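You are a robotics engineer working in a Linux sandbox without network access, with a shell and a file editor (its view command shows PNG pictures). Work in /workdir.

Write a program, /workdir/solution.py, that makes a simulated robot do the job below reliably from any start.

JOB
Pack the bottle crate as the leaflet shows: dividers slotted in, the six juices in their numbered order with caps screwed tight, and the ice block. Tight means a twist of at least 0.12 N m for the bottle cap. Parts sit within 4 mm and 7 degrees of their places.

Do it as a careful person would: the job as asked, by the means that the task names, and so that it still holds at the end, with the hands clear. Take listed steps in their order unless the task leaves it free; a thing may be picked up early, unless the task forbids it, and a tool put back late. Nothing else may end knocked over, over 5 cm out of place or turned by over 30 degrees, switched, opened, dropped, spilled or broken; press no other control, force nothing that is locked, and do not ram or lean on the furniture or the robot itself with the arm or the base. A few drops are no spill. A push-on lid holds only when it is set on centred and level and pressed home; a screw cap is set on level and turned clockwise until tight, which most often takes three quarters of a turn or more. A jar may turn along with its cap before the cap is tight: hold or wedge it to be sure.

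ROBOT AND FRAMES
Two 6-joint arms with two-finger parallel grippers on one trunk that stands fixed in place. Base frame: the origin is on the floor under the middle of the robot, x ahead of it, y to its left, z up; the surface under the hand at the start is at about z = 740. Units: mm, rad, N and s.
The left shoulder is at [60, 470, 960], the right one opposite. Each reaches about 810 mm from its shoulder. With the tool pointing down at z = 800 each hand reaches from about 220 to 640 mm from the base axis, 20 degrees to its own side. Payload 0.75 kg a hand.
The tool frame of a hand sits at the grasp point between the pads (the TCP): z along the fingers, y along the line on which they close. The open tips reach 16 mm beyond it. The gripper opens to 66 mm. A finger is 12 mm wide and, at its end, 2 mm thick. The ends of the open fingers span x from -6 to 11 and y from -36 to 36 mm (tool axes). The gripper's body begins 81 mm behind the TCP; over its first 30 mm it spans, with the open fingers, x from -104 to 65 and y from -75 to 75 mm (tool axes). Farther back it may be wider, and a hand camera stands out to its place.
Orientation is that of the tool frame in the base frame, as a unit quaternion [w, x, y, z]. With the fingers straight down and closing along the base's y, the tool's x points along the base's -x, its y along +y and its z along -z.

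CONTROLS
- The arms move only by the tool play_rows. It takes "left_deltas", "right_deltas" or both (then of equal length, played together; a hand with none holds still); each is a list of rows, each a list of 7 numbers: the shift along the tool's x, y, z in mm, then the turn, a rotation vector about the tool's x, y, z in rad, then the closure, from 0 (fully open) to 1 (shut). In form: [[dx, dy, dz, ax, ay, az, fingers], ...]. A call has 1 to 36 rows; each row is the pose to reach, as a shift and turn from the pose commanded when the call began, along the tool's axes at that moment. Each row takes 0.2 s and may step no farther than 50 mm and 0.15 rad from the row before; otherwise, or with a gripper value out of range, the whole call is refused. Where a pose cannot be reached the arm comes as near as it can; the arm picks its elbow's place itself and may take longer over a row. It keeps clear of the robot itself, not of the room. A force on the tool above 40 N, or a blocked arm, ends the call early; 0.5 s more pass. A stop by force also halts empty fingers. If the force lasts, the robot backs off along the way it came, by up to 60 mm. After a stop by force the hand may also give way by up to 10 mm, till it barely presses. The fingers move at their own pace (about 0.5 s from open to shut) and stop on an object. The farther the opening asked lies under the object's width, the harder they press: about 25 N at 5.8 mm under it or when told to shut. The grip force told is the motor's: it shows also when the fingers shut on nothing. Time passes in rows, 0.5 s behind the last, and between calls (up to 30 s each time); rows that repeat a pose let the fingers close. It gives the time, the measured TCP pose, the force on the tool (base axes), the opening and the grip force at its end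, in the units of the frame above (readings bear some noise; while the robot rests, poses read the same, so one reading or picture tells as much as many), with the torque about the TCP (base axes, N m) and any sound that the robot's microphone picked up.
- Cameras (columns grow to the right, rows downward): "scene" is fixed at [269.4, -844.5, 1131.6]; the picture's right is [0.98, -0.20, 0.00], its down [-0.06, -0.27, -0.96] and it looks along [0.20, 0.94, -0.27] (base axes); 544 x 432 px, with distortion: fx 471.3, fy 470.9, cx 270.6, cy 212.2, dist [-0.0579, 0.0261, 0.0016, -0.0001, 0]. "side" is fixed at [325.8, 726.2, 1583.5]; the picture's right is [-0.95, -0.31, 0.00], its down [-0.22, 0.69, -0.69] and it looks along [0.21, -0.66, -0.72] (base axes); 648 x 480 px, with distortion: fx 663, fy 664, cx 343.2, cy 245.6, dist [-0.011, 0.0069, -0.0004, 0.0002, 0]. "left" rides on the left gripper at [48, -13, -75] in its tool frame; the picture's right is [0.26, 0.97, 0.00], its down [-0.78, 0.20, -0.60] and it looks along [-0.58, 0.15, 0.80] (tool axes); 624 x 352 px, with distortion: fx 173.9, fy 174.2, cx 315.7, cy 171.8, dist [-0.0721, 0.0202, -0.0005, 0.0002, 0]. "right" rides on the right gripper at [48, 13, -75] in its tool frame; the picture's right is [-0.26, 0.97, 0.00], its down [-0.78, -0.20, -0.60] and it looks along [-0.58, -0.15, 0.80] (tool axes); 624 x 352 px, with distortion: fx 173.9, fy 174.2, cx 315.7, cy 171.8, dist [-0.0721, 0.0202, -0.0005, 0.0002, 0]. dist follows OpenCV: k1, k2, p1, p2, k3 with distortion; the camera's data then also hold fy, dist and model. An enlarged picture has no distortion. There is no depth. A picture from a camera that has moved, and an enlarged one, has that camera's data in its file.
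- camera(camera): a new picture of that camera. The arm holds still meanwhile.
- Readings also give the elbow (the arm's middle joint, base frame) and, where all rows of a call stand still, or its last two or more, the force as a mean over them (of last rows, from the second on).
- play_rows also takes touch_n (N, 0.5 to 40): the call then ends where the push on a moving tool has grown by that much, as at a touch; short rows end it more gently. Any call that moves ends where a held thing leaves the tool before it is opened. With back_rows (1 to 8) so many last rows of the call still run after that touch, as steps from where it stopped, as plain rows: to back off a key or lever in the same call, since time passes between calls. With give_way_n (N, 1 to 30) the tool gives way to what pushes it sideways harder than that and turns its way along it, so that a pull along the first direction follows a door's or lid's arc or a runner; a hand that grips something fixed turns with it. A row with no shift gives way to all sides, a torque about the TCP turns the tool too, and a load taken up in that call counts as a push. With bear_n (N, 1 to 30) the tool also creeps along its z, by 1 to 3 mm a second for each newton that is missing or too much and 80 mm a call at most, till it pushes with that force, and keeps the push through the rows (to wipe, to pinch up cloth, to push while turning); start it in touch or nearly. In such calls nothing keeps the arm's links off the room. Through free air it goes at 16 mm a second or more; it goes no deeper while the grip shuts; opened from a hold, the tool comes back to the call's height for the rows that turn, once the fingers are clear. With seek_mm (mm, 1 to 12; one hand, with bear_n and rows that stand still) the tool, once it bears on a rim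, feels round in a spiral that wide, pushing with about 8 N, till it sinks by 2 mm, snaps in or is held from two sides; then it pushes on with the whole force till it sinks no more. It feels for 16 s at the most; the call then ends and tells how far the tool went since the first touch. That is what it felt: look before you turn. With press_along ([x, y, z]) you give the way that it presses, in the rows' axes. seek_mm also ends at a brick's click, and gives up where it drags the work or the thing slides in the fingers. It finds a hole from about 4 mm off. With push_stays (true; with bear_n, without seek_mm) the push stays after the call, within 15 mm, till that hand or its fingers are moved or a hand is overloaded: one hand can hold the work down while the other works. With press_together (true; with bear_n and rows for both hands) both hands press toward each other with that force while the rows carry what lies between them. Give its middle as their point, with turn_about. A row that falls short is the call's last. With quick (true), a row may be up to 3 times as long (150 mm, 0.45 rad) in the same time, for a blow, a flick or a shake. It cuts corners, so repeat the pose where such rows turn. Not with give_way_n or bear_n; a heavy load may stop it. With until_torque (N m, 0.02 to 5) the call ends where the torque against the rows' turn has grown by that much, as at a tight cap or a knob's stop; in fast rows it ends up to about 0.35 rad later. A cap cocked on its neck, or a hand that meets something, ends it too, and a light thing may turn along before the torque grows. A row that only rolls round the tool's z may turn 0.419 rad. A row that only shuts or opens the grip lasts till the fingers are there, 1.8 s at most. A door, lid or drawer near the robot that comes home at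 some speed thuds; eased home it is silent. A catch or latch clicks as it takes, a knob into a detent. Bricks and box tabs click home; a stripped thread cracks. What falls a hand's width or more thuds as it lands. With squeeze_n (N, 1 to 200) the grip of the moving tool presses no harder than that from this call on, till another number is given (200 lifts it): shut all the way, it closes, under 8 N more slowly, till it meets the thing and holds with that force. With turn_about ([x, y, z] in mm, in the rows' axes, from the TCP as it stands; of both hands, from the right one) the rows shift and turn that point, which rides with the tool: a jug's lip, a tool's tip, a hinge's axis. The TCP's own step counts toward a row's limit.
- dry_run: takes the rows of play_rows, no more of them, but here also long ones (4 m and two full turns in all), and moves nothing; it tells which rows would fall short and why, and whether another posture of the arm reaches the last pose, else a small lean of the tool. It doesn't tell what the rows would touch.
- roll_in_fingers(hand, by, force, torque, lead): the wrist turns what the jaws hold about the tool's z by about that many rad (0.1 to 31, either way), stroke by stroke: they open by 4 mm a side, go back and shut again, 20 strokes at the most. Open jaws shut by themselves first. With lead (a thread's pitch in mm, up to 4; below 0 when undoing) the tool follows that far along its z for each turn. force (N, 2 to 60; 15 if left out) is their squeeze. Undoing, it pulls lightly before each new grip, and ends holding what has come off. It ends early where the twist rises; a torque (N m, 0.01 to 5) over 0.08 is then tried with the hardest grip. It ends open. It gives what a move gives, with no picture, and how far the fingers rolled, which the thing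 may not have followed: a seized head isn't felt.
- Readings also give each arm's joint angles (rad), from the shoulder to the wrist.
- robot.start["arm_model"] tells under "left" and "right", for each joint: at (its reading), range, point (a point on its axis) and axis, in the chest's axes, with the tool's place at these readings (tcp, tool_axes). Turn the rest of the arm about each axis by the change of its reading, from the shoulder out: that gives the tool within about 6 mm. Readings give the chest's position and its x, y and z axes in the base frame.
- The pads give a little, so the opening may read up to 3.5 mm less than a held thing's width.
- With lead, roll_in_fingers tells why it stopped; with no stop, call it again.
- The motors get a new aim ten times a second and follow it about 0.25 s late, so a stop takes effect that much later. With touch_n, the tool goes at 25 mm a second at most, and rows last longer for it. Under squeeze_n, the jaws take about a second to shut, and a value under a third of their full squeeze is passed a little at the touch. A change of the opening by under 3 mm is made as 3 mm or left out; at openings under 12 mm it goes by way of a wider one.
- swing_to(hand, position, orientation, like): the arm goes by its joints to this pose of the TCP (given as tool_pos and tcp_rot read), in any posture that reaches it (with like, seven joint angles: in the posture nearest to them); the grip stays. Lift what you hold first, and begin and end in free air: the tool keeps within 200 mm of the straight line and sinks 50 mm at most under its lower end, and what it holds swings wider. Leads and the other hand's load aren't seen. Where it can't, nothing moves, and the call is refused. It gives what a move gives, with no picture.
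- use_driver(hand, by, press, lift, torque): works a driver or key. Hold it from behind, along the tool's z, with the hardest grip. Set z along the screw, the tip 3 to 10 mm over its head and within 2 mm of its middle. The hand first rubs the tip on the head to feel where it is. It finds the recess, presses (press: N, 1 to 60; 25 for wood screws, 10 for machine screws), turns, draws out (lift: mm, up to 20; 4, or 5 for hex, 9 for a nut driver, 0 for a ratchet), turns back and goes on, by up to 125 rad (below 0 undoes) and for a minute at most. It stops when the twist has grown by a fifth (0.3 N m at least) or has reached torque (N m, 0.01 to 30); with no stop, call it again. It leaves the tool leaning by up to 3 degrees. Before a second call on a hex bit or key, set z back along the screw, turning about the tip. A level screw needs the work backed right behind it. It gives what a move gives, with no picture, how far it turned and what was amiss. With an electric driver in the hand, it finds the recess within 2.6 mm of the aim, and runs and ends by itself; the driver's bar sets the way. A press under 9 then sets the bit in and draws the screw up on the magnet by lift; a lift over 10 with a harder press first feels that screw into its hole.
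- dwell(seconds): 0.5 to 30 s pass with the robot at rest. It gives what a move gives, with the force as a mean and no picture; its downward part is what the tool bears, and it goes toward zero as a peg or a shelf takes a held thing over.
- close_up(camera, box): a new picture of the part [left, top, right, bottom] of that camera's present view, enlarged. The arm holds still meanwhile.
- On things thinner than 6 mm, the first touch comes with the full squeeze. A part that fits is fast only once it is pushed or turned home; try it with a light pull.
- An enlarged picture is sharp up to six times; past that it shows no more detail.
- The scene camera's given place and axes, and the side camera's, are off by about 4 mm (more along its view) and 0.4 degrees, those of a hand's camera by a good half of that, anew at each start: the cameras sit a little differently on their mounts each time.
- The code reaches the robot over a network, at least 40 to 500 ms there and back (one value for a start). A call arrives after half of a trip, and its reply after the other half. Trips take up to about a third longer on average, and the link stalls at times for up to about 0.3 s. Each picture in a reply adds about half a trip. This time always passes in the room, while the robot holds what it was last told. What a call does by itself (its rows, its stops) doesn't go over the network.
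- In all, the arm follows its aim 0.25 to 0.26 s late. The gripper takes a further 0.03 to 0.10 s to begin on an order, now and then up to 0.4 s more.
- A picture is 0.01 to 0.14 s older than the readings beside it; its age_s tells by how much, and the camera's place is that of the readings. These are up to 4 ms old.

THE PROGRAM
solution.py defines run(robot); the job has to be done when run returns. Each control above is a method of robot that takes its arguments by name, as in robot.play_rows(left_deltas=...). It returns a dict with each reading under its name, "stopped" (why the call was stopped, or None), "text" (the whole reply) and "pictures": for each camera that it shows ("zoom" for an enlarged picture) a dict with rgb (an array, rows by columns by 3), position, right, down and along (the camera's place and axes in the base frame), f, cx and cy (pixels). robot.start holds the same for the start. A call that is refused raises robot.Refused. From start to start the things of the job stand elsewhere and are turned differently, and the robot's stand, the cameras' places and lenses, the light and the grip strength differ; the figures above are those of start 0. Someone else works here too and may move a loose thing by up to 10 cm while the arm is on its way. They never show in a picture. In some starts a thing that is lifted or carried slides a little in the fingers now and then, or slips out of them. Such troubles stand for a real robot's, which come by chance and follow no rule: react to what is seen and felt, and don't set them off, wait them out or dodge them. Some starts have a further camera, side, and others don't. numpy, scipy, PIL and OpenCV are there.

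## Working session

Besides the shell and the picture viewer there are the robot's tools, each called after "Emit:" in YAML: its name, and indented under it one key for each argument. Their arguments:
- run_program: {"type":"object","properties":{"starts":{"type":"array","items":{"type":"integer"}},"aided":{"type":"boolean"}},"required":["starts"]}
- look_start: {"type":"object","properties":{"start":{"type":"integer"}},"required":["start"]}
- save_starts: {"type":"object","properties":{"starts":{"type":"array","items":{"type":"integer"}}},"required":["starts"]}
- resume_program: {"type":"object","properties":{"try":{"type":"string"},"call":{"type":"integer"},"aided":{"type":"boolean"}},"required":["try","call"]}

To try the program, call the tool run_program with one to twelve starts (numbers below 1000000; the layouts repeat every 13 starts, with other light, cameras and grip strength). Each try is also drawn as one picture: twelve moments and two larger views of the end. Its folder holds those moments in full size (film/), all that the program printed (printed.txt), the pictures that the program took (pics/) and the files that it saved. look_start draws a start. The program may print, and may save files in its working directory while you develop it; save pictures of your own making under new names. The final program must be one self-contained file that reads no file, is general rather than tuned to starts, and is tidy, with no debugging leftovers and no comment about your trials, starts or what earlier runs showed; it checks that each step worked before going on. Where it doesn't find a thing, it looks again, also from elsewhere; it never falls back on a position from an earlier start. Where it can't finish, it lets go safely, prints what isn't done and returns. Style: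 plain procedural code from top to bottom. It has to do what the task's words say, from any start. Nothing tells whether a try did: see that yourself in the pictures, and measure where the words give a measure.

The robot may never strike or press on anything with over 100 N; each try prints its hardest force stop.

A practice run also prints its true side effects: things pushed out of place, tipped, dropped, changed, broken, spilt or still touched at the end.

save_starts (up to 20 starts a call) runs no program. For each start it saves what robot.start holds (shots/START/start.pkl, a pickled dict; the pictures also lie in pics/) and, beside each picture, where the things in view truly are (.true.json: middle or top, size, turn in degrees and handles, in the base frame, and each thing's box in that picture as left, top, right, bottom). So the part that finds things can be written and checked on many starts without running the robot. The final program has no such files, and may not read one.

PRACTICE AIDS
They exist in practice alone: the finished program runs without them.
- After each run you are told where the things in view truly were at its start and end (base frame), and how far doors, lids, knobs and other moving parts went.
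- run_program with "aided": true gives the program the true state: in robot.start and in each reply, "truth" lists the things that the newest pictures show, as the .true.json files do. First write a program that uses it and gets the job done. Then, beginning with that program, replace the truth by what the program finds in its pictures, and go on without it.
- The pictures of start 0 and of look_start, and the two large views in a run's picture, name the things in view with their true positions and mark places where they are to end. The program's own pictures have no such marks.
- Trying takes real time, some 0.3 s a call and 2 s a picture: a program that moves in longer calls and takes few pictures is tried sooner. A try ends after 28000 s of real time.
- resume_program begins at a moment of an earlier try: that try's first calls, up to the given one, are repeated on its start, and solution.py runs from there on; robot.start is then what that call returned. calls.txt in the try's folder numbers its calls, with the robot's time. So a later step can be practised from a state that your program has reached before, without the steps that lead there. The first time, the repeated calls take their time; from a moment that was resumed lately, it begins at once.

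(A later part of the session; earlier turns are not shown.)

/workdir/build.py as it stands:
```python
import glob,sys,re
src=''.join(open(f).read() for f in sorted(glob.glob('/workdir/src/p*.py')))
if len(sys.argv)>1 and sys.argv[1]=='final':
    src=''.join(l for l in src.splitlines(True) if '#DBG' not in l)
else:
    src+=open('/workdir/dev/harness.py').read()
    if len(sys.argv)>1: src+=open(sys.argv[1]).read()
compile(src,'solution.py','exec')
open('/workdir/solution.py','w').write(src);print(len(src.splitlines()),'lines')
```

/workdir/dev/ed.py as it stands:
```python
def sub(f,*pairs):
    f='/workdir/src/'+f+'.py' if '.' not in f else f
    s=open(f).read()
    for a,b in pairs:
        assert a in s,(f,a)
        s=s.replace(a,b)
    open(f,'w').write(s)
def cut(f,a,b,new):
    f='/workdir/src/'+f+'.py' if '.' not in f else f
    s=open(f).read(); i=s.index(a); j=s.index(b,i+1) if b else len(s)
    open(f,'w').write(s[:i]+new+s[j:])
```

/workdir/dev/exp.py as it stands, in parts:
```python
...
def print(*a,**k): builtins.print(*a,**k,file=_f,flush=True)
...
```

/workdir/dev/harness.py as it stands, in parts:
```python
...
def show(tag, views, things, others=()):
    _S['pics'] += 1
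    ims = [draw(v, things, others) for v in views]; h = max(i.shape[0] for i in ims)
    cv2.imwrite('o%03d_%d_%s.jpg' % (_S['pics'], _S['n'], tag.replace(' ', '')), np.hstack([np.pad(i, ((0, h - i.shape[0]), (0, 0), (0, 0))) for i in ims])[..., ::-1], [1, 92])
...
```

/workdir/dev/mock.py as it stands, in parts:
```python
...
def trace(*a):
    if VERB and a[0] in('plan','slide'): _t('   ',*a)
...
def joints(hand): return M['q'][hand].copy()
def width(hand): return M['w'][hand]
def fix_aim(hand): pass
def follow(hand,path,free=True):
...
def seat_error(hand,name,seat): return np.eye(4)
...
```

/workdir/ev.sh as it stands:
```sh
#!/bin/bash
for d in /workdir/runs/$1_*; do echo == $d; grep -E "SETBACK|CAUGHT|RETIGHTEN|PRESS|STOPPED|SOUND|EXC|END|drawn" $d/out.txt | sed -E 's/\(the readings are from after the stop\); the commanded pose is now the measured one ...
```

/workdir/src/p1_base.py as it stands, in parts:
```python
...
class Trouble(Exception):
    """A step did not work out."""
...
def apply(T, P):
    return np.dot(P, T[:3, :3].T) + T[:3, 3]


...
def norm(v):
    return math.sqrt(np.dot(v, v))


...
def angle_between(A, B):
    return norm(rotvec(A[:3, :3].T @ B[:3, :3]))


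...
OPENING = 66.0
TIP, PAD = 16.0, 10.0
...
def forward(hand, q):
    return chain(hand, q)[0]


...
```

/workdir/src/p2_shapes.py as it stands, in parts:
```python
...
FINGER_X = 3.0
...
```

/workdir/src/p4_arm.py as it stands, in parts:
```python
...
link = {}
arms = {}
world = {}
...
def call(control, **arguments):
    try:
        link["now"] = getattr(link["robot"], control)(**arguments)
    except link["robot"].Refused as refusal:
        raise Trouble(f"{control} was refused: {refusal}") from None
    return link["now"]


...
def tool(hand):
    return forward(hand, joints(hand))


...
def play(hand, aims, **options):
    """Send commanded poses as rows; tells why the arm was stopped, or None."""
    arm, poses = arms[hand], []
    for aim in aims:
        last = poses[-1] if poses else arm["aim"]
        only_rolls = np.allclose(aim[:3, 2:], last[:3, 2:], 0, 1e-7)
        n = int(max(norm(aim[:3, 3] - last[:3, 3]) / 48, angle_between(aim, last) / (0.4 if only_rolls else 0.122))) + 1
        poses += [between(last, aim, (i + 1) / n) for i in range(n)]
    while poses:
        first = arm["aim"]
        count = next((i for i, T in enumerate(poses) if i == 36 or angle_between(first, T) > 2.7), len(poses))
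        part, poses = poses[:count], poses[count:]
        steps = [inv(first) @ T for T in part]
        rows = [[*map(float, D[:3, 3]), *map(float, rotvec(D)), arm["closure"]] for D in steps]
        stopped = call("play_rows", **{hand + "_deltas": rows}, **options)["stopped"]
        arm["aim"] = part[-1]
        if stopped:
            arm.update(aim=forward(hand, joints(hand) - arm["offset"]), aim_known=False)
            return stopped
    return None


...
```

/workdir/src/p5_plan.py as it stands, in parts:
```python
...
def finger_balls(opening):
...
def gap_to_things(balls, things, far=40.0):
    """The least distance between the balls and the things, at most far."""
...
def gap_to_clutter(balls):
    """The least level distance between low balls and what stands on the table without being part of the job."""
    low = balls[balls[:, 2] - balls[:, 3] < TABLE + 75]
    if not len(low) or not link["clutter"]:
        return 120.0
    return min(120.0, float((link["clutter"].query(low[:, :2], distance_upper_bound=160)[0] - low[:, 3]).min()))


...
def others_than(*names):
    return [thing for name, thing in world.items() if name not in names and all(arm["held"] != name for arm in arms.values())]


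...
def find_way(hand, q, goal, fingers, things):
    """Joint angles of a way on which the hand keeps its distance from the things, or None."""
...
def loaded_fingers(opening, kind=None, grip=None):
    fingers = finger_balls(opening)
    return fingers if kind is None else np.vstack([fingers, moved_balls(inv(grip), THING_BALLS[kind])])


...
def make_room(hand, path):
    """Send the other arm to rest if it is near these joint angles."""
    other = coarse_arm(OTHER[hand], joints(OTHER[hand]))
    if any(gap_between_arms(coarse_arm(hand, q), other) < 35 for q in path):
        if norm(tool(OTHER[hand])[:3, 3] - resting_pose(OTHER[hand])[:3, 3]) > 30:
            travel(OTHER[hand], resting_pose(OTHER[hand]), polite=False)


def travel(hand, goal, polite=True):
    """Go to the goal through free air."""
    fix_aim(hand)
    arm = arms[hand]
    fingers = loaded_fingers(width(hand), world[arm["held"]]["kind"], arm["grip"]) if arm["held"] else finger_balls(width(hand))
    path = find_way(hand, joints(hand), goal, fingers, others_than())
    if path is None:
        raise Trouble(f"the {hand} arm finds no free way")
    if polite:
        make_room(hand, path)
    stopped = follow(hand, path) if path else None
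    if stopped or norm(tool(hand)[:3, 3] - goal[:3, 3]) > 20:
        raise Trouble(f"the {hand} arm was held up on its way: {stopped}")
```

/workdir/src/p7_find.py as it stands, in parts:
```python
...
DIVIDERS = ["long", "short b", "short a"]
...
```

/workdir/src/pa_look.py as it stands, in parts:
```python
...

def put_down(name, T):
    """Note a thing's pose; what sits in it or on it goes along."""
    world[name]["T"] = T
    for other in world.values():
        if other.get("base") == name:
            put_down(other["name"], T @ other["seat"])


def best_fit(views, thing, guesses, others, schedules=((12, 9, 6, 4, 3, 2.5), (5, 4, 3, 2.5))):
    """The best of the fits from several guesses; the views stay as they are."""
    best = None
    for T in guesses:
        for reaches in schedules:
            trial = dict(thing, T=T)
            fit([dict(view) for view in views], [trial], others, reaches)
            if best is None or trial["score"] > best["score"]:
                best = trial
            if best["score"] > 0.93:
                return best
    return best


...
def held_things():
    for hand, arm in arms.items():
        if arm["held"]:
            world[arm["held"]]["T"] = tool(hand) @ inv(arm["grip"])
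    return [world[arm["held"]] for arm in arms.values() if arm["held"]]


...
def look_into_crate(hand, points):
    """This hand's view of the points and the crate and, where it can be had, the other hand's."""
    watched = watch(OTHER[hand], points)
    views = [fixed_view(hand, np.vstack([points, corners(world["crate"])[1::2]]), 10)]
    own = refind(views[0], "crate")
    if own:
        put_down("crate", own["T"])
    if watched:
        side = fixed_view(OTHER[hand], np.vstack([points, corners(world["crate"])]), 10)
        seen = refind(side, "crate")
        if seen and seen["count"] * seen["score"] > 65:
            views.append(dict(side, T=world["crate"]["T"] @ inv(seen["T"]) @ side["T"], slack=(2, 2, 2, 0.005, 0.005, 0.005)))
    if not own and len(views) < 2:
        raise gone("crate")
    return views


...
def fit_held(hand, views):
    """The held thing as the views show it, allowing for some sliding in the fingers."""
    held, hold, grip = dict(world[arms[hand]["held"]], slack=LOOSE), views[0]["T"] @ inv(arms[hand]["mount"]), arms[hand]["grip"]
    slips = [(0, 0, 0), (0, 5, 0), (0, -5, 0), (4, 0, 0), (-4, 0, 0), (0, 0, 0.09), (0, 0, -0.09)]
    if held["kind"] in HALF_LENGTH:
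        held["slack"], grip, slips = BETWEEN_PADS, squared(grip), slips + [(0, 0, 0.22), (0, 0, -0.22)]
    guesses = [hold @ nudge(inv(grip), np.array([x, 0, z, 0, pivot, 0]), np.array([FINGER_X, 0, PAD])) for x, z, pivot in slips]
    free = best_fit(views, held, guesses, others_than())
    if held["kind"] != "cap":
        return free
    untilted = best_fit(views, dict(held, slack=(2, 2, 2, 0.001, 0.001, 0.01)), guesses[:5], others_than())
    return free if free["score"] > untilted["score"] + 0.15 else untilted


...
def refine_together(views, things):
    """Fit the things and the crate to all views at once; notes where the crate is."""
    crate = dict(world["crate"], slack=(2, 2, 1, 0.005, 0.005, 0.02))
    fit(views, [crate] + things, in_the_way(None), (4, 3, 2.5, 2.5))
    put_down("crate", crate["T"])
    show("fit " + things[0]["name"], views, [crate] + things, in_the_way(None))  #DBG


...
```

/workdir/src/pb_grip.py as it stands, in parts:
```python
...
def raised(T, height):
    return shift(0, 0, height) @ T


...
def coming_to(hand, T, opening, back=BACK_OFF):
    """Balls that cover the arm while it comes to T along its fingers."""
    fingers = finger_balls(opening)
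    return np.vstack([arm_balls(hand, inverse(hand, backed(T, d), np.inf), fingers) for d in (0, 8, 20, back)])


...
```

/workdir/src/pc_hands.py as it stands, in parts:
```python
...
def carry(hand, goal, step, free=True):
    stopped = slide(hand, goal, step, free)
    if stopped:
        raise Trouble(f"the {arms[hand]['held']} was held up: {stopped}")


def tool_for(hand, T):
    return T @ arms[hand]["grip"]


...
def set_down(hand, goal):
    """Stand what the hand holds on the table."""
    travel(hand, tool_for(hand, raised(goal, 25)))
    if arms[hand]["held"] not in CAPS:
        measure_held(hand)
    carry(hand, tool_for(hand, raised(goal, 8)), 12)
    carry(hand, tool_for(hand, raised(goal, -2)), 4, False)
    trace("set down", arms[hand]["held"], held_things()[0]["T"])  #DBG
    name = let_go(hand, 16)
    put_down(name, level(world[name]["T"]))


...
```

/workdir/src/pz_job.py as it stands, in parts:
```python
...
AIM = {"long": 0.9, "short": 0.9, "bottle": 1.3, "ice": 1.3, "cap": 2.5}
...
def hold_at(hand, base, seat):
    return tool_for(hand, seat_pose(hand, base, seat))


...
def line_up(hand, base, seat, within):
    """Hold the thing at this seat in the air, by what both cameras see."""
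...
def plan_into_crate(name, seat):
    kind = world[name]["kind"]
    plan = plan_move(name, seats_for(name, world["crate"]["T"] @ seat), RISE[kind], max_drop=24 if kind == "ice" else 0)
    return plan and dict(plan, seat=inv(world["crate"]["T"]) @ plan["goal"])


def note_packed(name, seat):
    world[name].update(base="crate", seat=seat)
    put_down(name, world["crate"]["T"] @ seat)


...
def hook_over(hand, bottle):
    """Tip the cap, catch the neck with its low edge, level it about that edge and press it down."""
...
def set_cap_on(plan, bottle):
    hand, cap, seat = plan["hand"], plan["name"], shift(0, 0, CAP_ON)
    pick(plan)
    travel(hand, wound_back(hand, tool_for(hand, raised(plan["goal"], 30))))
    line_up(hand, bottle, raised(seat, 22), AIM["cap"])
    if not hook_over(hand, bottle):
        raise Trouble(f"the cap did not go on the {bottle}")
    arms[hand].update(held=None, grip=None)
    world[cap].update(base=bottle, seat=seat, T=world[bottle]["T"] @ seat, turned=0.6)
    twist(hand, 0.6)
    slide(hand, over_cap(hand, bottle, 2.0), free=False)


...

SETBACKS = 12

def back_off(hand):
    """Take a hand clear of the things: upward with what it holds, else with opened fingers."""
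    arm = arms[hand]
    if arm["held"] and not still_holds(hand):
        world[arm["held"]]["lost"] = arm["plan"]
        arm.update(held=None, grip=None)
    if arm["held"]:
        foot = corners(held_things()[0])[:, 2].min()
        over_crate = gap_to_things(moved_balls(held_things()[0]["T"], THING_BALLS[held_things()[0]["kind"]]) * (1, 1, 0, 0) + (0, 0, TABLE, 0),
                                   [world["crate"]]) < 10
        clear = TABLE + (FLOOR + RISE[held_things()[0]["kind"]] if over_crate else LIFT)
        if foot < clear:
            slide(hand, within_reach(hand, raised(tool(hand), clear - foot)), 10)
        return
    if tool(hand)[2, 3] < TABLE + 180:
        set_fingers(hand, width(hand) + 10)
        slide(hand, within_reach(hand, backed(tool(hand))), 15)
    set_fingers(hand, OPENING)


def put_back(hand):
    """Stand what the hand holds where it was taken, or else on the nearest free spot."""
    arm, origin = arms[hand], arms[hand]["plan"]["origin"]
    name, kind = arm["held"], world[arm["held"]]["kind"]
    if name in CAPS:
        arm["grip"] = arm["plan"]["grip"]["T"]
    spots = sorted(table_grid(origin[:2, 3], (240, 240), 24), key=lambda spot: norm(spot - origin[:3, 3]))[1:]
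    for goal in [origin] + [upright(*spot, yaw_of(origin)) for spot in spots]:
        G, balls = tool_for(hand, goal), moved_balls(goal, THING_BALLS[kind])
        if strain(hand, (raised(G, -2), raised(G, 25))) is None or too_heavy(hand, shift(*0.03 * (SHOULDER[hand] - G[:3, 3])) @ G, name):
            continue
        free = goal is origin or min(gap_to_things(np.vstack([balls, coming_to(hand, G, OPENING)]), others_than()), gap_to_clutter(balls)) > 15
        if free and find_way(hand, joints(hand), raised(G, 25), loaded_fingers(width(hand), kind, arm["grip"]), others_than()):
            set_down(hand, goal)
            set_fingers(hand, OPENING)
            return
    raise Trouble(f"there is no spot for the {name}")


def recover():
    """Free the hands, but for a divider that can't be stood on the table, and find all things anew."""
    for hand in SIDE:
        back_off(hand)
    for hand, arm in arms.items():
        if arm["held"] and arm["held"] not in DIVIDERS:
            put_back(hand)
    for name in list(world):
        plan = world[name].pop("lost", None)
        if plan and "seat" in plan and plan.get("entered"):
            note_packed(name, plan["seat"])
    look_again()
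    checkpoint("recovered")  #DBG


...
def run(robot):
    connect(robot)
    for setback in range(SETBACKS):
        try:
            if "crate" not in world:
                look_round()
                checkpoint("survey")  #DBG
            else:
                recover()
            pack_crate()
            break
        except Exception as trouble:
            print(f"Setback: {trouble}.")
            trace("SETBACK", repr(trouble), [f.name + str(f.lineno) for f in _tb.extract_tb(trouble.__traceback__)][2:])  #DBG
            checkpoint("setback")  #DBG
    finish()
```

View /workdir/m.png

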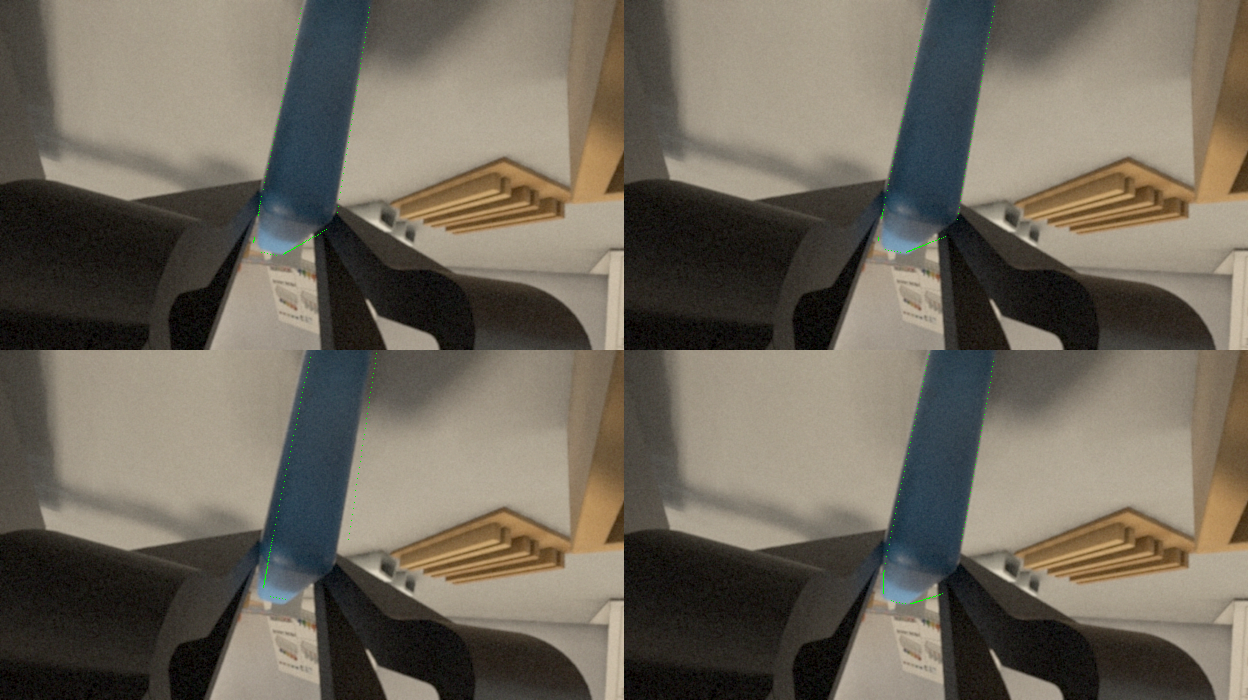

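```bash
cd /workdir; cat > /tmp/e.py <<'E'
exec(open('dev/ed.py').read())
sub('p4_arm',
('''        stopped = call("play_rows", **{hand + "_deltas": rows}, **options)["stopped"]
        arm["aim"] = part[-1]
        if stopped:
            arm.update(aim=forward(hand, joints(hand) - arm["offset"]), aim_known=False)
            return stopped
''','''        reply = call("play_rows", **{hand + "_deltas": rows}, **options)
        short = next((key for key in reply if "out of reach" in key), None)
        arm["aim"] = part[-1]
        if reply["stopped"] or short:
            trace("SHORT" if short else "STOP", short and reply[short])  #DBG
            arm.update(aim=forward(hand, joints(hand) - arm["offset"]), aim_known=False)
            if short:
                fix_aim(hand)
            return reply["stopped"] or short
'''))
sub('p5_plan',
('''    fix_aim(hand)
    arm = arms[hand]
    fingers = loaded_fingers(width(hand), world[arm["held"]]["kind"], arm["grip"]) if arm["held"] else finger_balls(width(hand))
    path = find_way(hand, joints(hand), goal, fingers, others_than())
    if path is None:
        raise Trouble(f"the {hand} arm finds no free way")
    if polite:
        make_room(hand, path)
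    stopped = follow(hand, path) if path else None
    if stopped or norm(tool(hand)[:3, 3] - goal[:3, 3]) > 20:
        raise Trouble(f"the {hand} arm was held up on its way: {stopped}")
''','''    arm = arms[hand]
    fingers = loaded_fingers(width(hand), world[arm["held"]]["kind"], arm["grip"]) if arm["held"] else finger_balls(width(hand))
    for _ in range(2):
        fix_aim(hand)
        path = find_way(hand, joints(hand), goal, fingers, others_than())
        if path is None:
            raise Trouble(f"the {hand} arm finds no free way")
        if polite:
            make_room(hand, path)
        stopped = follow(hand, path) if path else None
        if stopped and "out of reach" not in stopped:
            break
        if norm(tool(hand)[:3, 3] - goal[:3, 3]) < 20 and angle_between(tool(hand), goal) < 0.1:
            return
        trace("OFF GOAL", tool(hand)[:3, 3] - goal[:3, 3], angle_between(tool(hand), goal))  #DBG
        arm["aim_known"] = False
    raise Trouble(f"the {hand} arm was held up on its way: {stopped}")
'''))
sub('pa_look',
('''def put_down(name, T):
    """Note a thing's pose; what sits in it or on it goes along."""
    world[name]["T"] = T
''','''def put_down(name, T, sighted=True):
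    """Note a thing's pose, as seen by the hand at work or only inferred; what sits in it or on it goes along."""
    world[name].update(T=T, sighted=T if sighted else world[name].get("sighted", T))
'''),
('''def best_fit(views, thing, guesses, others, schedules=((12, 9, 6, 4, 3, 2.5), (5, 4, 3, 2.5))):''',
 '''def best_fit(views, thing, guesses, others, schedules=((12, 9, 6, 4, 3, 2.5), (5, 4, 3, 2.5)), doubt=lambda T: 0.0):'''),
('''            if best is None or trial["score"] > best["score"]:
                best = trial
            if best["score"] > 0.93:
''','''            if best is None or trial["score"] - doubt(trial["T"]) > best["score"] - doubt(best["T"]):
                best = trial
            if best["score"] - doubt(best["T"]) > 0.92:
'''),
('''    if own:
        put_down("crate", own["T"])
    if watched:''','''    put_down("crate", own["T"] if own and own["count"] > 30 else world["crate"].get("sighted", world["crate"]["T"]))
    if watched:'''),
('''    free = best_fit(views, held, guesses, others_than())
''','''    pad = apply(grip, (FINGER_X, 0, PAD))
    free = best_fit(views, held, guesses, others_than(), doubt=lambda T: 0.01 * max(norm(apply(T, pad) - apply(guesses[0], pad)) - 5, 0))
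'''),
('''    put_down("crate", crate["T"])
    show(''','''    put_down("crate", crate["T"], False)
    show('''))
sub('pc_hands',
('''    carry(hand, tool_for(hand, raised(goal, -2)), 4, False)
    trace("set down", arms[hand]["held"], held_things()[0]["T"])  #DBG
''','''    for depth in (3, 8, 13):
        carry(hand, tool_for(hand, raised(goal, -depth)), 4, False)
        trace("set down", arms[hand]["held"], held_things()[0]["T"], link["now"][hand + "_contact_force"])  #DBG
        if held_things()[0]["T"][2, 3] > goal[2, 3] - depth + 1.5:
            break
    if held_things()[0]["T"][2, 3] > goal[2, 3] + 16:
        raise Trouble(f"the {arms[hand]['held']} did not come down on the table")
'''))
sub('pz_job',
('''RISE[kind], max_drop=24 if kind == "ice" else 0)''','''RISE[kind], 1.0 if name in DIVIDERS else 0.65, 36 if kind == "ice" else 0)'''),
('''    line_up(hand, bottle, raised(seat, 22), AIM["cap"])
    if not hook_over(hand, bottle):
        raise Trouble(f"the cap did not go on the {bottle}")
''','''    for within in (AIM["cap"], 1.5, 1.5):
        line_up(hand, bottle, raised(seat, 22), within)
        if hook_over(hand, bottle):
            break
        trace("REHOOK")  #DBG
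        carry(hand, hold_at(hand, bottle, raised(seat, 22)), 6, False)
    else:
        raise Trouble(f"the cap did not go on the {bottle}")
'''),
('''        free = goal is origin or min(gap_to_things(np.vstack([balls, coming_to(hand, G, OPENING)]), others_than()), gap_to_clutter(balls)) > 15
''','''        room = min(gap_to_things(np.vstack([balls, coming_to(hand, G, width(hand) + 16)]), others_than()), gap_to_clutter(balls) + 15 * (goal is origin))
        free = room > (2 if goal is origin else 15)
'''))
E
python3 /tmp/e.py; sed -i 's/SETBACK|CAUGHT/SETBACK|SHORT|OFF GOAL|REHOOK|CAUGHT/' ev.sh; cat src/p8_survey.py src/p7_find.py
```

```text
# ---------------------------------------------------------------- the first look round

STATIONS = ((360, 90, -0.3, 0.0), (610, 90, -0.5, 0.45), (610, 330, -0.1, 0.3), (360, 330, 0.0, 0.0))


def survey_views(turn=0.0):
    """Pictures of the whole table, from four stations on each side."""
    views = []
    for hand, s in SIDE.items():
        for x, y, heading, lean in STATIONS:
            travel(hand, within_reach(hand, looking_at(hand, (x, y * s, TABLE), heading * s + turn, lean, 400)))
            if "measured_mount" not in arms[hand]:
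                measure_mount(hand)
            views.append(zoom(hand, (123, 0, 507, 216)))
    return views


def level(T, z=TABLE):
    return upright(T[0, 3], T[1, 3], z, yaw_of(T))


def first_sight_of_crate(views):
    for place, _ in likely_places(views, "crate", table_grid(), 4):
        for view in views_of(views, shift(*place), 3):
            sighting = search_crate(view, shift(*place), 70, np.radians(PROBES["crate"][3]))
            if sighting and sighting["score"] > 0.75:
                return sighting
    return None


def calibration_poses(hand, crate, count=5):
    """Poses high over the table that show the crate, with joint angles as unlike as can be."""
    middle = apply(crate, (0, 0, 45))
    outward = math.atan2(*(middle - SHOULDER[hand])[1::-1])
    poses = [looking_at(hand, middle, outward + turn, lean, distance, roll) for distance in (290, 350) for turn in (0, -0.5, 0.5)
             for lean in (0.0, 0.25, 0.5, 0.75) for roll in (0, -0.7, 0.7, -1.4, 1.4)]
    found = [(T, inverse(hand, T, REACH - 8)) for T in poses]
    found = [(T, q) for T, q in found if q is not None and q[4] > 0.45 and (coarse_arm(hand, q) @ (0, 0, 1, -1)).min() > TABLE + 165]
    chosen = found[:1]
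    while len(chosen) < min(count, len(found)):
        chosen.append(max(found, key=lambda item: min(norm((item[1] - q) * (2, 1, 1, 1.5, 1, 0.6)) for _, q in chosen)))
    return [T for T, _ in sorted(chosen, key=lambda item: item[1][5])]


def calibrate_on_crate(first):
    """Show the crate to each hand from several sides and work out where the arms truly are."""
    sightings, views = [first], []
    crate = calibrate(sightings)
    for hand in SIDE:
        for T in calibration_poses(hand, crate):
            travel(hand, T)
            known = sum(s["hand"] == hand for s in sightings)
            views.append(zoom_on(hand, corners(dict(kind="crate", T=crate)), 12 if known > 1 else 40))
            sighting = search_crate(views[-1], crate, 15 if known > 1 else 60, np.radians([-6, -3, 0, 3, 6]))
            if sighting:
                sightings.append(sighting)
                crate = calibrate(sightings)
        travel(hand, resting_pose(hand))
    for view in views:
        refresh(view)
    sightings = [s for s in (sight_crate(view, [crate, crate @ upright(0, 0, 0, PI)]) for view in views) if s]
    if any(sum(s["hand"] == hand for s in sightings) < 3 for hand in SIDE):
        raise Trouble("the crate was not seen well enough")
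    world["crate"] = new_thing("crate", "crate", calibrate(sightings))
    trace("sightings", [(s["hand"][0], round(s["score"], 2), round(float(s["misfit"]), 1)) for s in sightings], [arms[h]["offset"] * 1000 for h in SIDE])  #DBG


def find_dividers(views):
    for name, y in RACK_SLOTS.items():
        world[name] = new_thing(name, name.split()[0], world["rack"]["T"] @ shift(0, y, 6))
    fit(views_of(views, world["rack"]["T"]), [world[name] for name in RACK_SLOTS], others_than(), (4, 3, 2.5))
    for name, y in RACK_SLOTS.items():
        world[name].update(base="rack", seat=shift((inv(world["rack"]["T"]) @ world[name]["T"])[0, 3], y, 6))


def find_all(views):
    """Enter into the world whatever is missing from it and can be seen."""
    for name in BOTTLES[:5] + ["ice", "rack"] + BOTTLES[5:]:
        if name not in world:
            found = candidates(views, name, table_grid(), 6)
            if found and found[0]["merit"] > 0.55 * SURE[found[0]["kind"]]:
                world[name] = found[0]
                if name == "rack":
                    find_dividers(views)
    missing = [name for name in CAPS if name not in world]
    for cap in candidates(views, "cap", table_grid(), 12) if missing else []:
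        if missing and cap["merit"] > 0.6 * SURE["cap"] and gap_to_things(moved_balls(cap["T"], np.array([[0, 0, 8.0, 0]])), others_than()) > 8:
            name = missing.pop(0)
            world[name] = dict(cap, name=name)
    return [name for name in BOTTLES + CAPS + ["ice", "rack"] if name not in world]


def find_clutter(views):
    """Note the places on the table that show edges from all sides, though no thing of the job stands there."""
    grid = table_grid((440, 0), (240, 560), 9)
    plain, busy = np.zeros((2, len(grid)))
    for view in views:
        seen = unhidden(view, grid, [])
        for thing in others_than():
            seen &= ~hidden(grid, view["T"][:3, 3], thing["T"], SOLIDS[thing["kind"]], -16.0 if thing["kind"] == "cap" else -36.0)
        edges = cv2.dilate((np.hypot(*gradients(view)).max(2) > 0.04).astype(np.uint8), np.ones((13, 13), np.uint8))
        found = np.pad(edges, 1)[grid_pixels(view, grid, np.zeros((1, 3)))][:, 0] > 0
        plain += seen & ~found
        busy += seen & found
    cluttered = grid[(busy > 1) & (plain == 0), :2]
    cluttered = cluttered[(cdist(cluttered, cluttered) < 20).sum(1) > 5]
    link["clutter"] = cKDTree(cluttered) if len(cluttered) else None


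def find_rest(views):
    """Find what is missing from the world; if these views don't show it, look from elsewhere."""
    for turn in (0.5, -0.5, None):
        missing = find_all(views)
        if not missing or turn is None:
            break
        views = survey_views(turn)
    keep("survey", (views, world))  #DBG
    trace("found", [(n, t["T"][:2, 3].round().tolist(), round(t.get("merit", 0), 2)) for n, t in world.items() if not t.get("base")])  #DBG
    if missing:
        raise Trouble("not found: " + ", ".join(missing))
    find_clutter(views)


def look_round():
    views = survey_views()
    first = first_sight_of_crate(views) or first_sight_of_crate(survey_views(0.5))
    if not first:
        raise Trouble("the crate was not found")
    calibrate_on_crate(first)
    for view in views:
        refresh(view)
    find_rest(views)


# ---------------------------------------------------------------- finding things
# Colours are hue (degrees), saturation and brightness, all relative to the grey of the table.

COLOURS = {"bottle 1": (72, 150, 0.22, 1, 0.4, 9), "bottle 2": (41, 62, 0.4, 1, 0.75, 9), "bottle 3": (14, 31, 0.5, 1, 0.85, 9),
           "bottle 4": (-22, 9, 0.35, 1, 0.4, 9), "bottle 5": (245, 300, 0.22, 1, 0.3, 9), "bottle 6": (30, 72, 0.055, 0.32, 0.7, 9),
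           "ice": (198, 230, 0.36, 1, 0.6, 9), "cap": (-40, 320, 0, 0.42, 0, 0.6), "rack": (14, 36, 0.38, 0.9, 0.2, 0.72),
           "crate": (24, 43, 0.25, 0.85, 0.35, 9)}
DIVIDERS = ["long", "short b", "short a"]
BOTTLES = [f"bottle {n}" for n in CELLS]
CAPS = [f"cap {n}" for n in CELLS]


def ring(radius, heights, n=8):
    return np.array([(radius * math.cos(a), radius * math.sin(a), z) for z in heights for a in np.arange(n) * 2 * PI / n])


# Where a thing's colour is to be seen, where it is not, how far off its best vote may lie, and the turns to try.
PROBES = {"bottle": (np.vstack([ring(16, (12, 34), 6), ring(20, (94,))]), ring(46, (0,)), 12, np.arange(0, 90, 15)),
          "cap": (np.vstack([ring(11, (6, 15), 6), ring(0, (15,), 1)]), ring(33, (0, 16)), 8, [0]),
          "ice": (np.vstack([ring(4, (12, 45, 78), 3), ring(28, (20, 70))]), ring(95, (0,)), 40, np.arange(0, 180, 7.5)),
          "rack": (np.vstack([ring(40, (25, 55)), ring(15, (40,), 4)]), ring(115, (0,), 12), 40, np.arange(0, 360, 7.5)),
          "crate": (np.vstack([ring(50, (10, 60)), ring(75, (35,))]), ring(160, (0,), 12), 70, np.arange(0, 180, 6))}
SURE = {"bottle": 0.33, "ice": 0.5, "rack": 0.5, "cap": 0.6}
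RACK_PARTS = [("rack", np.eye(4))] + [(name.split()[0], shift(0, y, 6)) for name, y in RACK_SLOTS.items()]


def table_grid(middle=(510, 20), half=(310, 540), step=6):
    x, y = np.meshgrid(*(np.arange(m - h, m + h + 1, step, dtype=np.float32) for m, h in zip(middle, half)), indexing="ij")
    return np.c_[x.ravel(), y.ravel(), np.full(x.size, TABLE)]


def colours(view):
    """Hue, saturation and brightness of each pixel; brightness is -1 where a hand hides the view."""
    if "colours" not in view:
        h, w = view["rgb"].shape[:2]
        rays = np.dstack([*((g - c) / view["f"] for g, c in zip(np.meshgrid(np.arange(2, w, 5), np.arange(2, h, 5)), view["c"])),
                          np.ones((len(range(2, h, 5)), len(range(2, w, 5))))])
        covered = np.any([hidden(400 * rays.reshape(-1, 3), np.zeros(3), T, blocks, -1.0) for T, blocks in view["hands"]], axis=0)
        covered = cv2.resize(covered.reshape(rays.shape[:2]).astype(np.uint8), (w, h), interpolation=cv2.INTER_NEAREST) > 0
        soft = cv2.GaussianBlur(view["rgb"], (0, 0), 1.2).astype(np.float32) + 1
        u, Y = pixels(view, table_grid((440, 0), (220, 380), 8))
        x, y = u[in_frame(view, u, Y)].T.astype(int)
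        table = soft[y, x][~covered[y, x]]
        if len(table) > 100:
            tint = table.min(1) / table.max(1)
            arms[view["hand"]]["grey"] = np.median(table[(tint >= np.quantile(tint, 0.4)) & (tint <= np.quantile(tint, 0.95))], 0)
        hsv = cv2.cvtColor(soft / arms[view["hand"]].get("grey", np.float32([140, 132, 120])), cv2.COLOR_RGB2HSV)
        hsv[..., 0] = (hsv[..., 0] + 40) % 360 - 40
        hsv[covered, 2] = -1
        view["colours"] = hsv
    return view["colours"]


def colour_votes(views, name, grid, points):
    """For each place of the grid, the share of the points round it that shows the thing's colour."""
    limits = np.array(COLOURS.get(name, COLOURS["cap"]), np.float32)
    hits, seen = np.zeros((2, len(grid)))
    for view in views:
        hsv = colours(view)
        found = np.pad((1 + cv2.inRange(hsv, limits[::2], limits[1::2]) // 255) * (hsv[..., 2] >= 0), 1)[grid_pixels(view, grid, points)]
        hits += np.count_nonzero(found == 2, axis=1)
        seen += np.count_nonzero(found, axis=1)
    return hits / (seen + 0.4 * len(points))


def likely_places(views, name, grid, count, taken=()):
    """The places on the table that have most of the thing's colour, with their votes."""
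    inside, outside, radius, _ = PROBES[name.split()[0]]
    votes = colour_votes(views, name, grid, inside)
    grid, votes = grid[votes > 0.12], votes[votes > 0.12]
    if not len(grid):
        return []
    votes -= 0.7 * colour_votes(views, name, grid, outside)
    for thing in taken:
        blocks = SOLIDS[thing["kind"]]
        votes[(np.abs(apply(inv(thing["T"]), grid)[:, :2]) < blocks[:, 1, :2].max(0) + 6).all(1)] = 0
    places = []
    while len(places) < count and votes.max() > 0.1:
        best = votes.argmax()
        places.append((grid[best], votes[best]))
        votes[np.linalg.norm(grid - grid[best], axis=1) < max(25, radius)] = 0
    return places


def views_of(views, T, most=4):
    """Copies of the nearest views that show this place."""
    P = apply(T, ring(20, (0, 60)))
    shown = [(unhidden(view, P, []).mean() / norm(view["T"][:3, 3] - T[:3, 3]), i) for i, view in enumerate(views)]
    for view in views:
        gradients(view)
    return [dict(views[i]) for share, i in sorted(shown, reverse=True)[:most] if share > 0]


def candidates(views, name, grid, count):
    """Things fitted to the likeliest places, the best first."""
    kind, found, others = name.split()[0], [], others_than(name)
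    _, _, radius, yaws = PROBES[kind]
    parts = RACK_PARTS if kind == "rack" else None
    for view in views:
        edge_maps(view, 2)
    for place, vote in likely_places(views, name, grid, count, others):
        near = views_of(views, shift(*place))
        for T in sweep(near, new_thing(name, kind, shift(*place)), radius, np.radians(yaws), others, 3.0, keep=2, parts=parts):
            thing = new_thing(name, kind, T)
            if parts:
                thing["edges"] = np.vstack([(SHARP_EDGES[k].reshape(-1, 2, 3) + [offset[:3, 3], (0, 0, 0)]).reshape(-1, 6) for k, offset in parts])
            fit([dict(view) for view in near], [thing], others + [dict(kind=k, T=T @ offset) for k, offset in (parts or [])[1:]], (6, 5, 4, 3, 2.5, 2.5))
            thing.pop("edges", None)
            found.append(dict(thing, vote=vote, merit=thing["score"] ** 2 * min(1, thing["count"] / 100) ** 0.3 * vote ** 0.5))
        if kind != "cap" and max(thing["merit"] for thing in found) > SURE[kind]:
            break
    return sorted(found, key=lambda thing: -thing["merit"])
```

```bash
cd /workdir; cat > /tmp/e.py <<'E'
exec(open('dev/ed.py').read())
sub('pz_job',
('''        world[arm["held"]]["lost"] = arm["plan"]
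        arm.update(held=None, grip=None)
''','''        held_things()
        world[arm["held"]]["lost"] = arm["plan"]
        arm.update(held=None, grip=None)
'''),
('''def recover():''','''def note_lost(name, plan):
    """A thing that left the fingers over its seat may have fallen into it; a divider else falls back into the rack."""
    hand, seat = plan["hand"], plan.get("seat")
    over_seat = seat is not None and norm((world["crate"]["T"] @ seat - world[name]["T"])[:2, 3]) < 15
    if over_seat and (plan.get("entered") or seat_error(hand, name, seat) is not None):
        note_packed(name, seat)
    elif name in DIVIDERS:
        world[name].update(base="rack", T=world["rack"]["T"] @ world[name]["seat"])


def recover():'''),
('''        plan = world[name].pop("lost", None)
        if plan and "seat" in plan and plan.get("entered"):
            note_packed(name, plan["seat"])
''','''        if "lost" in world[name]:
            note_lost(name, world[name].pop("lost"))
'''),
('''    for setback in range(SETBACKS):
        try:''','''    setbacks = []
    while len(setbacks) < SETBACKS and not any(setbacks.count(text) >= REPEATS for text in setbacks):
        try:'''),
('''            print(f"Setback: {trouble}.")
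''','''            setbacks.append(str(trouble))
            print(f"Setback: {trouble}.")
'''),
('SETBACKS = 12','SETBACKS, REPEATS = 16, 4'))
E
python3 /tmp/e.py; (python3 dev/mock.py 0-7 > /tmp/m1.txt 2>&1 &) ; timeout 570 python3 dev/mock.py 7-13 > /tmp/m2.txt 2>&1; sleep 5; cat /tmp/m1.txt /tmp/m2.txt | cut -c1-330
```

```text
0 ok cpu 66 sim 848 crate (340,-40,-81) rack 9/-4 23 c2L0 c3L0 crateL0 saR24 longR12 sbR12 saR12 b1L0 b2L35 b3L24 b4L12 b5L12 b6L35 c6R0 c3L0 c1R0 c5R0 c2L0 c4R24 c4R0 iceR45 iceR0 rackR12 {'HIT carry left -1.0 []': 1}
1 ok cpu 53 sim 805 crate (320,0,114) rack 0/0 19 crateR0 longR12 sbR0 saR0 b1L24 b2R35 b3L0 b4L45 b4L24 b5L24 b6L0 c5R0 c2R0 c6L0 c3R0 c1R0 c4L24 c4L0 iceR35 {}
2 ok cpu 64 sim 853 crate (360,-40,-35) rack 9/0 24 b1L0 c5R0 crateR0 saR0 longR0 sbR0 saR0 b1L12 b2L24 b3L35 b4L35 b5L12 b6L45 b6L24 c5R0 c2R0 c6R0 c3R0 c1R0 c4R12 c4R0 iceR54 iceR0 rackR0 {'HIT carry right -1.0 []': 1, 'unwatched long': 1}
3 ok cpu 68 sim 834 crate (300,-40,-89) rack 0/0 22 b5L0 c1R0 c4L0 c5R0 crateR0 longR24 sbR12 saR0 b1L35 b2L0 b3L24 b4L0 b5L12 b6L24 c1R0 c4L0 c6R0 c2R0 c3R0 c5R0 iceR54 iceR0 {'unwatched short b': 1}
4 ok cpu 59 sim 838 crate (320,-20,-113) rack 9/-4 22 c3R0 crateL12 saR24 longR12 sbR0 saR0 b1L12 b2L0 b3L12 b4L12 b5L24 b6L24 c2R0 c4L0 c5L0 c3R0 c6R35 c6R0 c1L35 c1L0 iceR0 rackR0 {}
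5 ok cpu 65 sim 869 crate (320,-60,-92) rack 38/-24 22 b5L0 c3R12 crateL0 c4R24 saR12 longR12 sbR12 saR0 b1L35 b2L12 b3L24 b4L12 b5L24 b6L35 c4R0 c5R0 c6R0 c3L0 c2R0 c1R0 iceR45 iceR0 {}
7 ok cpu 100 sim 917 crate (300,0,-90) rack 9/-1 25 b3L0 c1R12 c4L0 c5R12 crateL0 saR18 longR12 sbR0 saR0 b1L0 b2L0 b3L12 b4L0 b5L35 b6L12 c5R0 c4L0 c2R0 c1R0 c6R0 c3R35 c3L0 iceL45 iceR0 rackR0 {"HIT carry right 1.0 ['crate']": 1, "HIT let_go left -0.2 ['cap 1']": 1}
8 ok cpu 73 sim 835 crate (320,-20,-95) rack 0/0 21 b3L0 c6R0 crateL12 longR0 sbR0 saR0 b1L0 b2L0 b3L12 b4L12 b5L12 b6L24 c1R0 c3R0 c2R0 c6R0 c4L45 c4L0 c5R35 c5L0 iceR0 {}
9 ok cpu 69 sim 900 crate (340,-20,-69) rack 20/-4 24 c3L0 c5L0 crateL0 c2R0 saR25 longR12 sbR12 saR12 b1L0 b2L12 b3L24 b4L0 b5L12 b6L24 c2R0 c3L0 c4R0 c5L0 c1L0 c6R12 c6R0 iceL35 iceR35 rackR12 {'HIT carry left -1.0 []': 1, 'HIT carry right -1.0 []': 1}
10 ok cpu 71 sim 897 crate (360,-40,118) rack 0/0 24 b2L0 b3R24 c3R0 c5R12 crateL0 longR12 sbR0 saR0 b1L35 b2L24 b3R12 b4L35 b5L24 b6L24 c5R0 c3R0 c1L0 c4L0 c6R24 c6R0 c2R35 c2R0 iceL45 iceL0 {'HIT carry right -1.0 []': 1}
11 ok cpu 49 sim 804 crate (300,-60,91) rack 0/0 21 c6R0 crateR0 longR12 sbR0 saR0 b1L35 b2L24 b3L54 b3L12 b4L35 b5L24 b6L0 c6R0 c4R0 c1R0 c5R0 c3R0 c2R35 c2R0 iceR35 iceL0 {'HIT carry right -1.0 []': 1}
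12 ok cpu 46 sim 781 crate (340,-40,62) rack 0/0 20 crateL0 longR0 sbR0 saR0 b1L35 b2L35 b3L24 b4L35 b5L12 b6L0 c5R0 c6R0 c4R0 c3R0 c1R12 c1R0 c2R35 c2R0 iceR45 iceL0 {}
```

```bash
cd /workdir; cat /tmp/m1.txt | tail -1 | cut -c1-300; python3 build.py
```

```text
6 ok cpu 68 sim 796 crate (300,-20,-82) rack 0/0 21 b2L0 c1R0 c2R0 crateR0 longR24 sbR0 saR0 b1L0 b2L0 b3L12 b4L0 b5L12 b6L24 c2R0 c3R0 c1R0 c5R0 c6R0 c4L35 c4L0 iceR24 {'HIT carry right -1.0 []': 1}
2603 lines
```

Emit:
run_program:
  starts: [47,48,49,50]
  aided: true

```text
start 47: the program ran to its end; ended at 1934 s after 1151 calls; force stops 0; side effects: none; picture: runs/045_start47/film.png
truly, at the start (base frame, mm): bottle crate middle [517.0, -5.0, 773.0], turned -95.0 degrees; long divider middle [602.0, -311.0, 775.0], turned -73.0 degrees; short divider middle [533.0, -333.0, 775.0], turned -73.0 degrees; short divider middle [568.0, -322.0, 775.0], turned -73.0 degrees; ice block middle [510.0, -173.0, 784.0], turned -16.0 degrees; juice bottle middle [478.0, 196.0, 804.0], turned -129.0 degrees; juice bottle middle [341.0, 181.0, 804.0], turned 55.0 degrees; juice bottle middle [347.0, 81.0, 804.0], turned -97.0 degrees; juice bottle middle [607.0, 187.0, 804.0], turned 88.0 degrees; juice bottle middle [391.0, 261.0, 804.0], turned 24.0 degrees; juice bottle middle [682.0, 242.0, 804.0], turned 141.0 degrees; bottle cap middle [278.0, -189.0, 748.0], turned 95.0 degrees; bottle cap middle [432.0, -279.0, 748.0], turned -59.0 degrees; bottle cap middle [439.0, -357.0, 748.0], turned 84.0 degrees; bottle cap middle [626.0, 39.0, 748.0], turned 76.0 degrees; bottle cap middle [636.0, -114.0, 748.0], turned 70.0 degrees
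truly, at the end (base frame, mm): bottle crate middle [302.0, -43.0, 773.0], turned -96.0 degrees; long divider middle [303.0, -28.0, 775.0], turned -96.0 degrees; short divider middle [300.0, -56.0, 775.0], turned -6.0 degrees; short divider middle [306.0, 1.0, 775.0], turned -6.0 degrees; ice block middle [292.0, -129.0, 790.0], turned -6.0 degrees; juice bottle middle [282.0, 32.0, 810.0], turned 174.0 degrees; juice bottle middle [273.0, -25.0, 810.0], turned 85.0 degrees; juice bottle middle [270.0, -81.0, 810.0], turned -96.0 degrees; juice bottle middle [335.0, 25.0, 810.0], turned 85.0 degrees; juice bottle middle [330.0, -32.0, 810.0], turned -7.0 degrees; juice bottle middle [327.0, -87.0, 810.0], turned 85.0 degrees; bottle cap middle [270.0, -81.0, 869.0], turned 170.0 degrees; bottle cap middle [273.0, -25.0, 869.0], turned 37.0 degrees; bottle cap middle [282.0, 32.0, 869.0], turned -178.0 degrees; bottle cap middle [335.0, 25.0, 869.0], turned 32.0 degrees; bottle cap middle [330.0, -32.0, 869.0], turned -169.0 degrees
Setback: the bottle 1 was held up: stopped in row 4 (left hand): the held thing left the tool; the commanded pose is now the measured one.
Setback: the cap did not go on the bottle 3.
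Setback: the cap did not go on the bottle 6.
The crate is packed.

start 48: the program ran to its end; ended at 1547 s after 955 calls; force stops 0; side effects: none; picture: runs/045_start48/film.png
truly, at the start (base frame, mm): bottle crate middle [516.0, 125.0, 773.0], turned -84.0 degrees; long divider middle [662.0, -64.0, 775.0], turned -85.0 degrees; short divider middle [590.0, -71.0, 775.0], turned -85.0 degrees; short divider middle [626.0, -67.0, 775.0], turned -85.0 degrees; ice block middle [655.0, 164.0, 784.0], turned -77.0 degrees; juice bottle middle [539.0, 345.0, 804.0], turned -123.0 degrees; juice bottle middle [635.0, 352.0, 804.0], turned 32.0 degrees; juice bottle middle [716.0, 426.0, 804.0], turned 12.0 degrees; juice bottle middle [608.0, 439.0, 804.0], turned 135.0 degrees; juice bottle middle [441.0, 314.0, 804.0], turned 116.0 degrees; juice bottle middle [271.0, 260.0, 804.0], turned 128.0 degrees; bottle cap middle [342.0, 178.0, 748.0], turned 117.0 degrees; bottle cap middle [237.0, -40.0, 748.0], turned 68.0 degrees; bottle cap middle [319.0, 60.0, 748.0], turned 43.0 degrees; bottle cap middle [514.0, -161.0, 748.0], turned -69.0 degrees; bottle cap middle [386.0, 90.0, 748.0], turned 14.0 degrees
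truly, at the end (base frame, mm): bottle crate middle [346.0, -22.0, 773.0], turned -71.0 degrees; long divider middle [340.0, -7.0, 775.0], turned -71.0 degrees; short divider middle [350.0, -33.0, 775.0], turned -161.0 degrees; short divider middle [331.0, 21.0, 775.0], turned -161.0 degrees; ice block middle [376.0, -103.0, 790.0], turned -160.0 degrees; juice bottle middle [296.0, 36.0, 810.0], turned -160.0 degrees; juice bottle middle [315.0, -15.0, 810.0], turned 19.0 degrees; juice bottle middle [334.0, -69.0, 810.0], turned -71.0 degrees; juice bottle middle [349.0, 54.0, 810.0], turned 110.0 degrees; juice bottle middle [366.0, 2.0, 810.0], turned 108.0 degrees; juice bottle middle [385.0, -51.0, 810.0], turned 110.0 degrees; bottle cap middle [315.0, -15.0, 869.0], turned 161.0 degrees; bottle cap middle [334.0, -69.0, 869.0], turned 74.0 degrees; bottle cap middle [296.0, 36.0, 869.0], turned 117.0 degrees; bottle cap middle [366.0, 2.0, 869.0], turned 15.0 degrees; bottle cap middle [349.0, 54.0, 869.0], turned 78.0 degrees
The crate is packed.

start 49: the program ran to its end; ended at 1371 s after 867 calls; force stops 0; side effects: none; picture: runs/045_start49/film.png
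truly, at the start (base frame, mm): bottle crate middle [573.0, 170.0, 773.0], turned 178.0 degrees; long divider middle [594.0, -175.0, 775.0], turned -105.0 degrees; short divider middle [524.0, -157.0, 775.0], turned -105.0 degrees; short divider middle [559.0, -166.0, 775.0], turned -105.0 degrees; ice block middle [775.0, 402.0, 784.0], turned 27.0 degrees; juice bottle middle [390.0, 215.0, 804.0], turned -103.0 degrees; juice bottle middle [413.0, 90.0, 804.0], turned 83.0 degrees; juice bottle middle [468.0, 8.0, 804.0], turned 121.0 degrees; juice bottle middle [357.0, 342.0, 804.0], turned 66.0 degrees; juice bottle middle [540.0, 349.0, 804.0], turned -160.0 degrees; juice bottle middle [673.0, 306.0, 804.0], turned 52.0 degrees; bottle cap middle [295.0, 125.0, 748.0], turned -119.0 degrees; bottle cap middle [623.0, -55.0, 748.0], turned -26.0 degrees; bottle cap middle [378.0, -62.0, 748.0], turned 8.0 degrees; bottle cap middle [358.0, 152.0, 748.0], turned 82.0 degrees; bottle cap middle [386.0, 29.0, 748.0], turned 93.0 degrees
truly, at the end (base frame, mm): bottle crate middle [369.0, -39.0, 773.0], turned 119.0 degrees; long divider middle [377.0, -53.0, 775.0], turned -61.0 degrees; short divider middle [363.0, -28.0, 775.0], turned -151.0 degrees; short divider middle [390.0, -78.0, 775.0], turned -151.0 degrees; ice block middle [330.0, 37.0, 790.0], turned 29.0 degrees; juice bottle middle [429.0, -90.0, 810.0], turned -61.0 degrees; juice bottle middle [403.0, -40.0, 810.0], turned 119.0 degrees; juice bottle middle [376.0, 9.0, 810.0], turned 121.0 degrees; juice bottle middle [379.0, -115.0, 810.0], turned 118.0 degrees; juice bottle middle [352.0, -67.0, 810.0], turned -151.0 degrees; juice bottle middle [324.0, -16.0, 810.0], turned 30.0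 degrees; bottle cap middle [376.0, 9.0, 869.0], turned -51.0 degrees; bottle cap middle [352.0, -67.0, 869.0], turned 98.0 degrees; bottle cap middle [403.0, -40.0, 869.0], turned 50.0 degrees; bottle cap middle [324.0, -16.0, 869.0], turned 143.0 degrees; bottle cap middle [429.0, -90.0, 869.0], turned -143.0 degrees
The crate is packed.

start 50: the program ran to its end; ended at 1660 s after 1064 calls; force stops 0; side effects: none; picture: runs/045_start50/film.png
truly, at the start (base frame, mm): bottle crate middle [492.0, -92.0, 773.0], turned 91.0 degrees; long divider middle [645.0, -322.0, 775.0], turned -98.0 degrees; short divider middle [574.0, -312.0, 775.0], turned -98.0 degrees; short divider middle [610.0, -317.0, 775.0], turned -98.0 degrees; ice block middle [631.0, -48.0, 784.0], turned -159.0 degrees; juice bottle middle [618.0, 152.0, 804.0], turned 116.0 degrees; juice bottle middle [375.0, 93.0, 804.0], turned 159.0 degrees; juice bottle middle [653.0, 34.0, 804.0], turned -97.0 degrees; juice bottle middle [681.0, 238.0, 804.0], turned -85.0 degrees; juice bottle middle [458.0, 97.0, 804.0], turned -168.0 degrees; juice bottle middle [515.0, 253.0, 804.0], turned 42.0 degrees; bottle cap middle [343.0, -288.0, 748.0], turned -57.0 degrees; bottle cap middle [649.0, -113.0, 748.0], turned 165.0 degrees; bottle cap middle [491.0, -248.0, 748.0], turned 64.0 degrees; bottle cap middle [388.0, -398.0, 748.0], turned -172.0 degrees; bottle cap middle [499.0, -336.0, 748.0], turned -137.0 degrees
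truly, at the end (base frame, mm): bottle crate middle [325.0, -39.0, 773.0], turned 75.0 degrees; long divider middle [321.0, -55.0, 775.0], turned -105.0 degrees; short divider middle [328.0, -28.0, 775.0], turned 165.0 degrees; short divider middle [314.0, -81.0, 775.0], turned 165.0 degrees; ice block middle [345.0, 45.0, 790.0], turned 165.0 degrees; juice bottle middle [333.0, -116.0, 810.0], turned 76.0 degrees; juice bottle middle [348.0, -61.0, 810.0], turned 165.0 degrees; juice bottle middle [361.0, -7.0, 810.0], turned 165.0 degrees; juice bottle middle [279.0, -99.0, 810.0], turned -105.0 degrees; juice bottle middle [293.0, -46.0, 810.0], turned 164.0 degrees; juice bottle middle [307.0, 8.0, 810.0], turned -14.0 degrees; bottle cap middle [279.0, -99.0, 869.0], turned 18.0 degrees; bottle cap middle [307.0, 8.0, 869.0], turned -52.0 degrees; bottle cap middle [293.0, -46.0, 869.0], turned 138.0 degrees; bottle cap middle [348.0, -61.0, 869.0], turned -71.0 degrees; bottle cap middle [361.0, -7.0, 869.0], turned -34.0 degrees
Setback: the ice does not go in.
The crate is packed.
```

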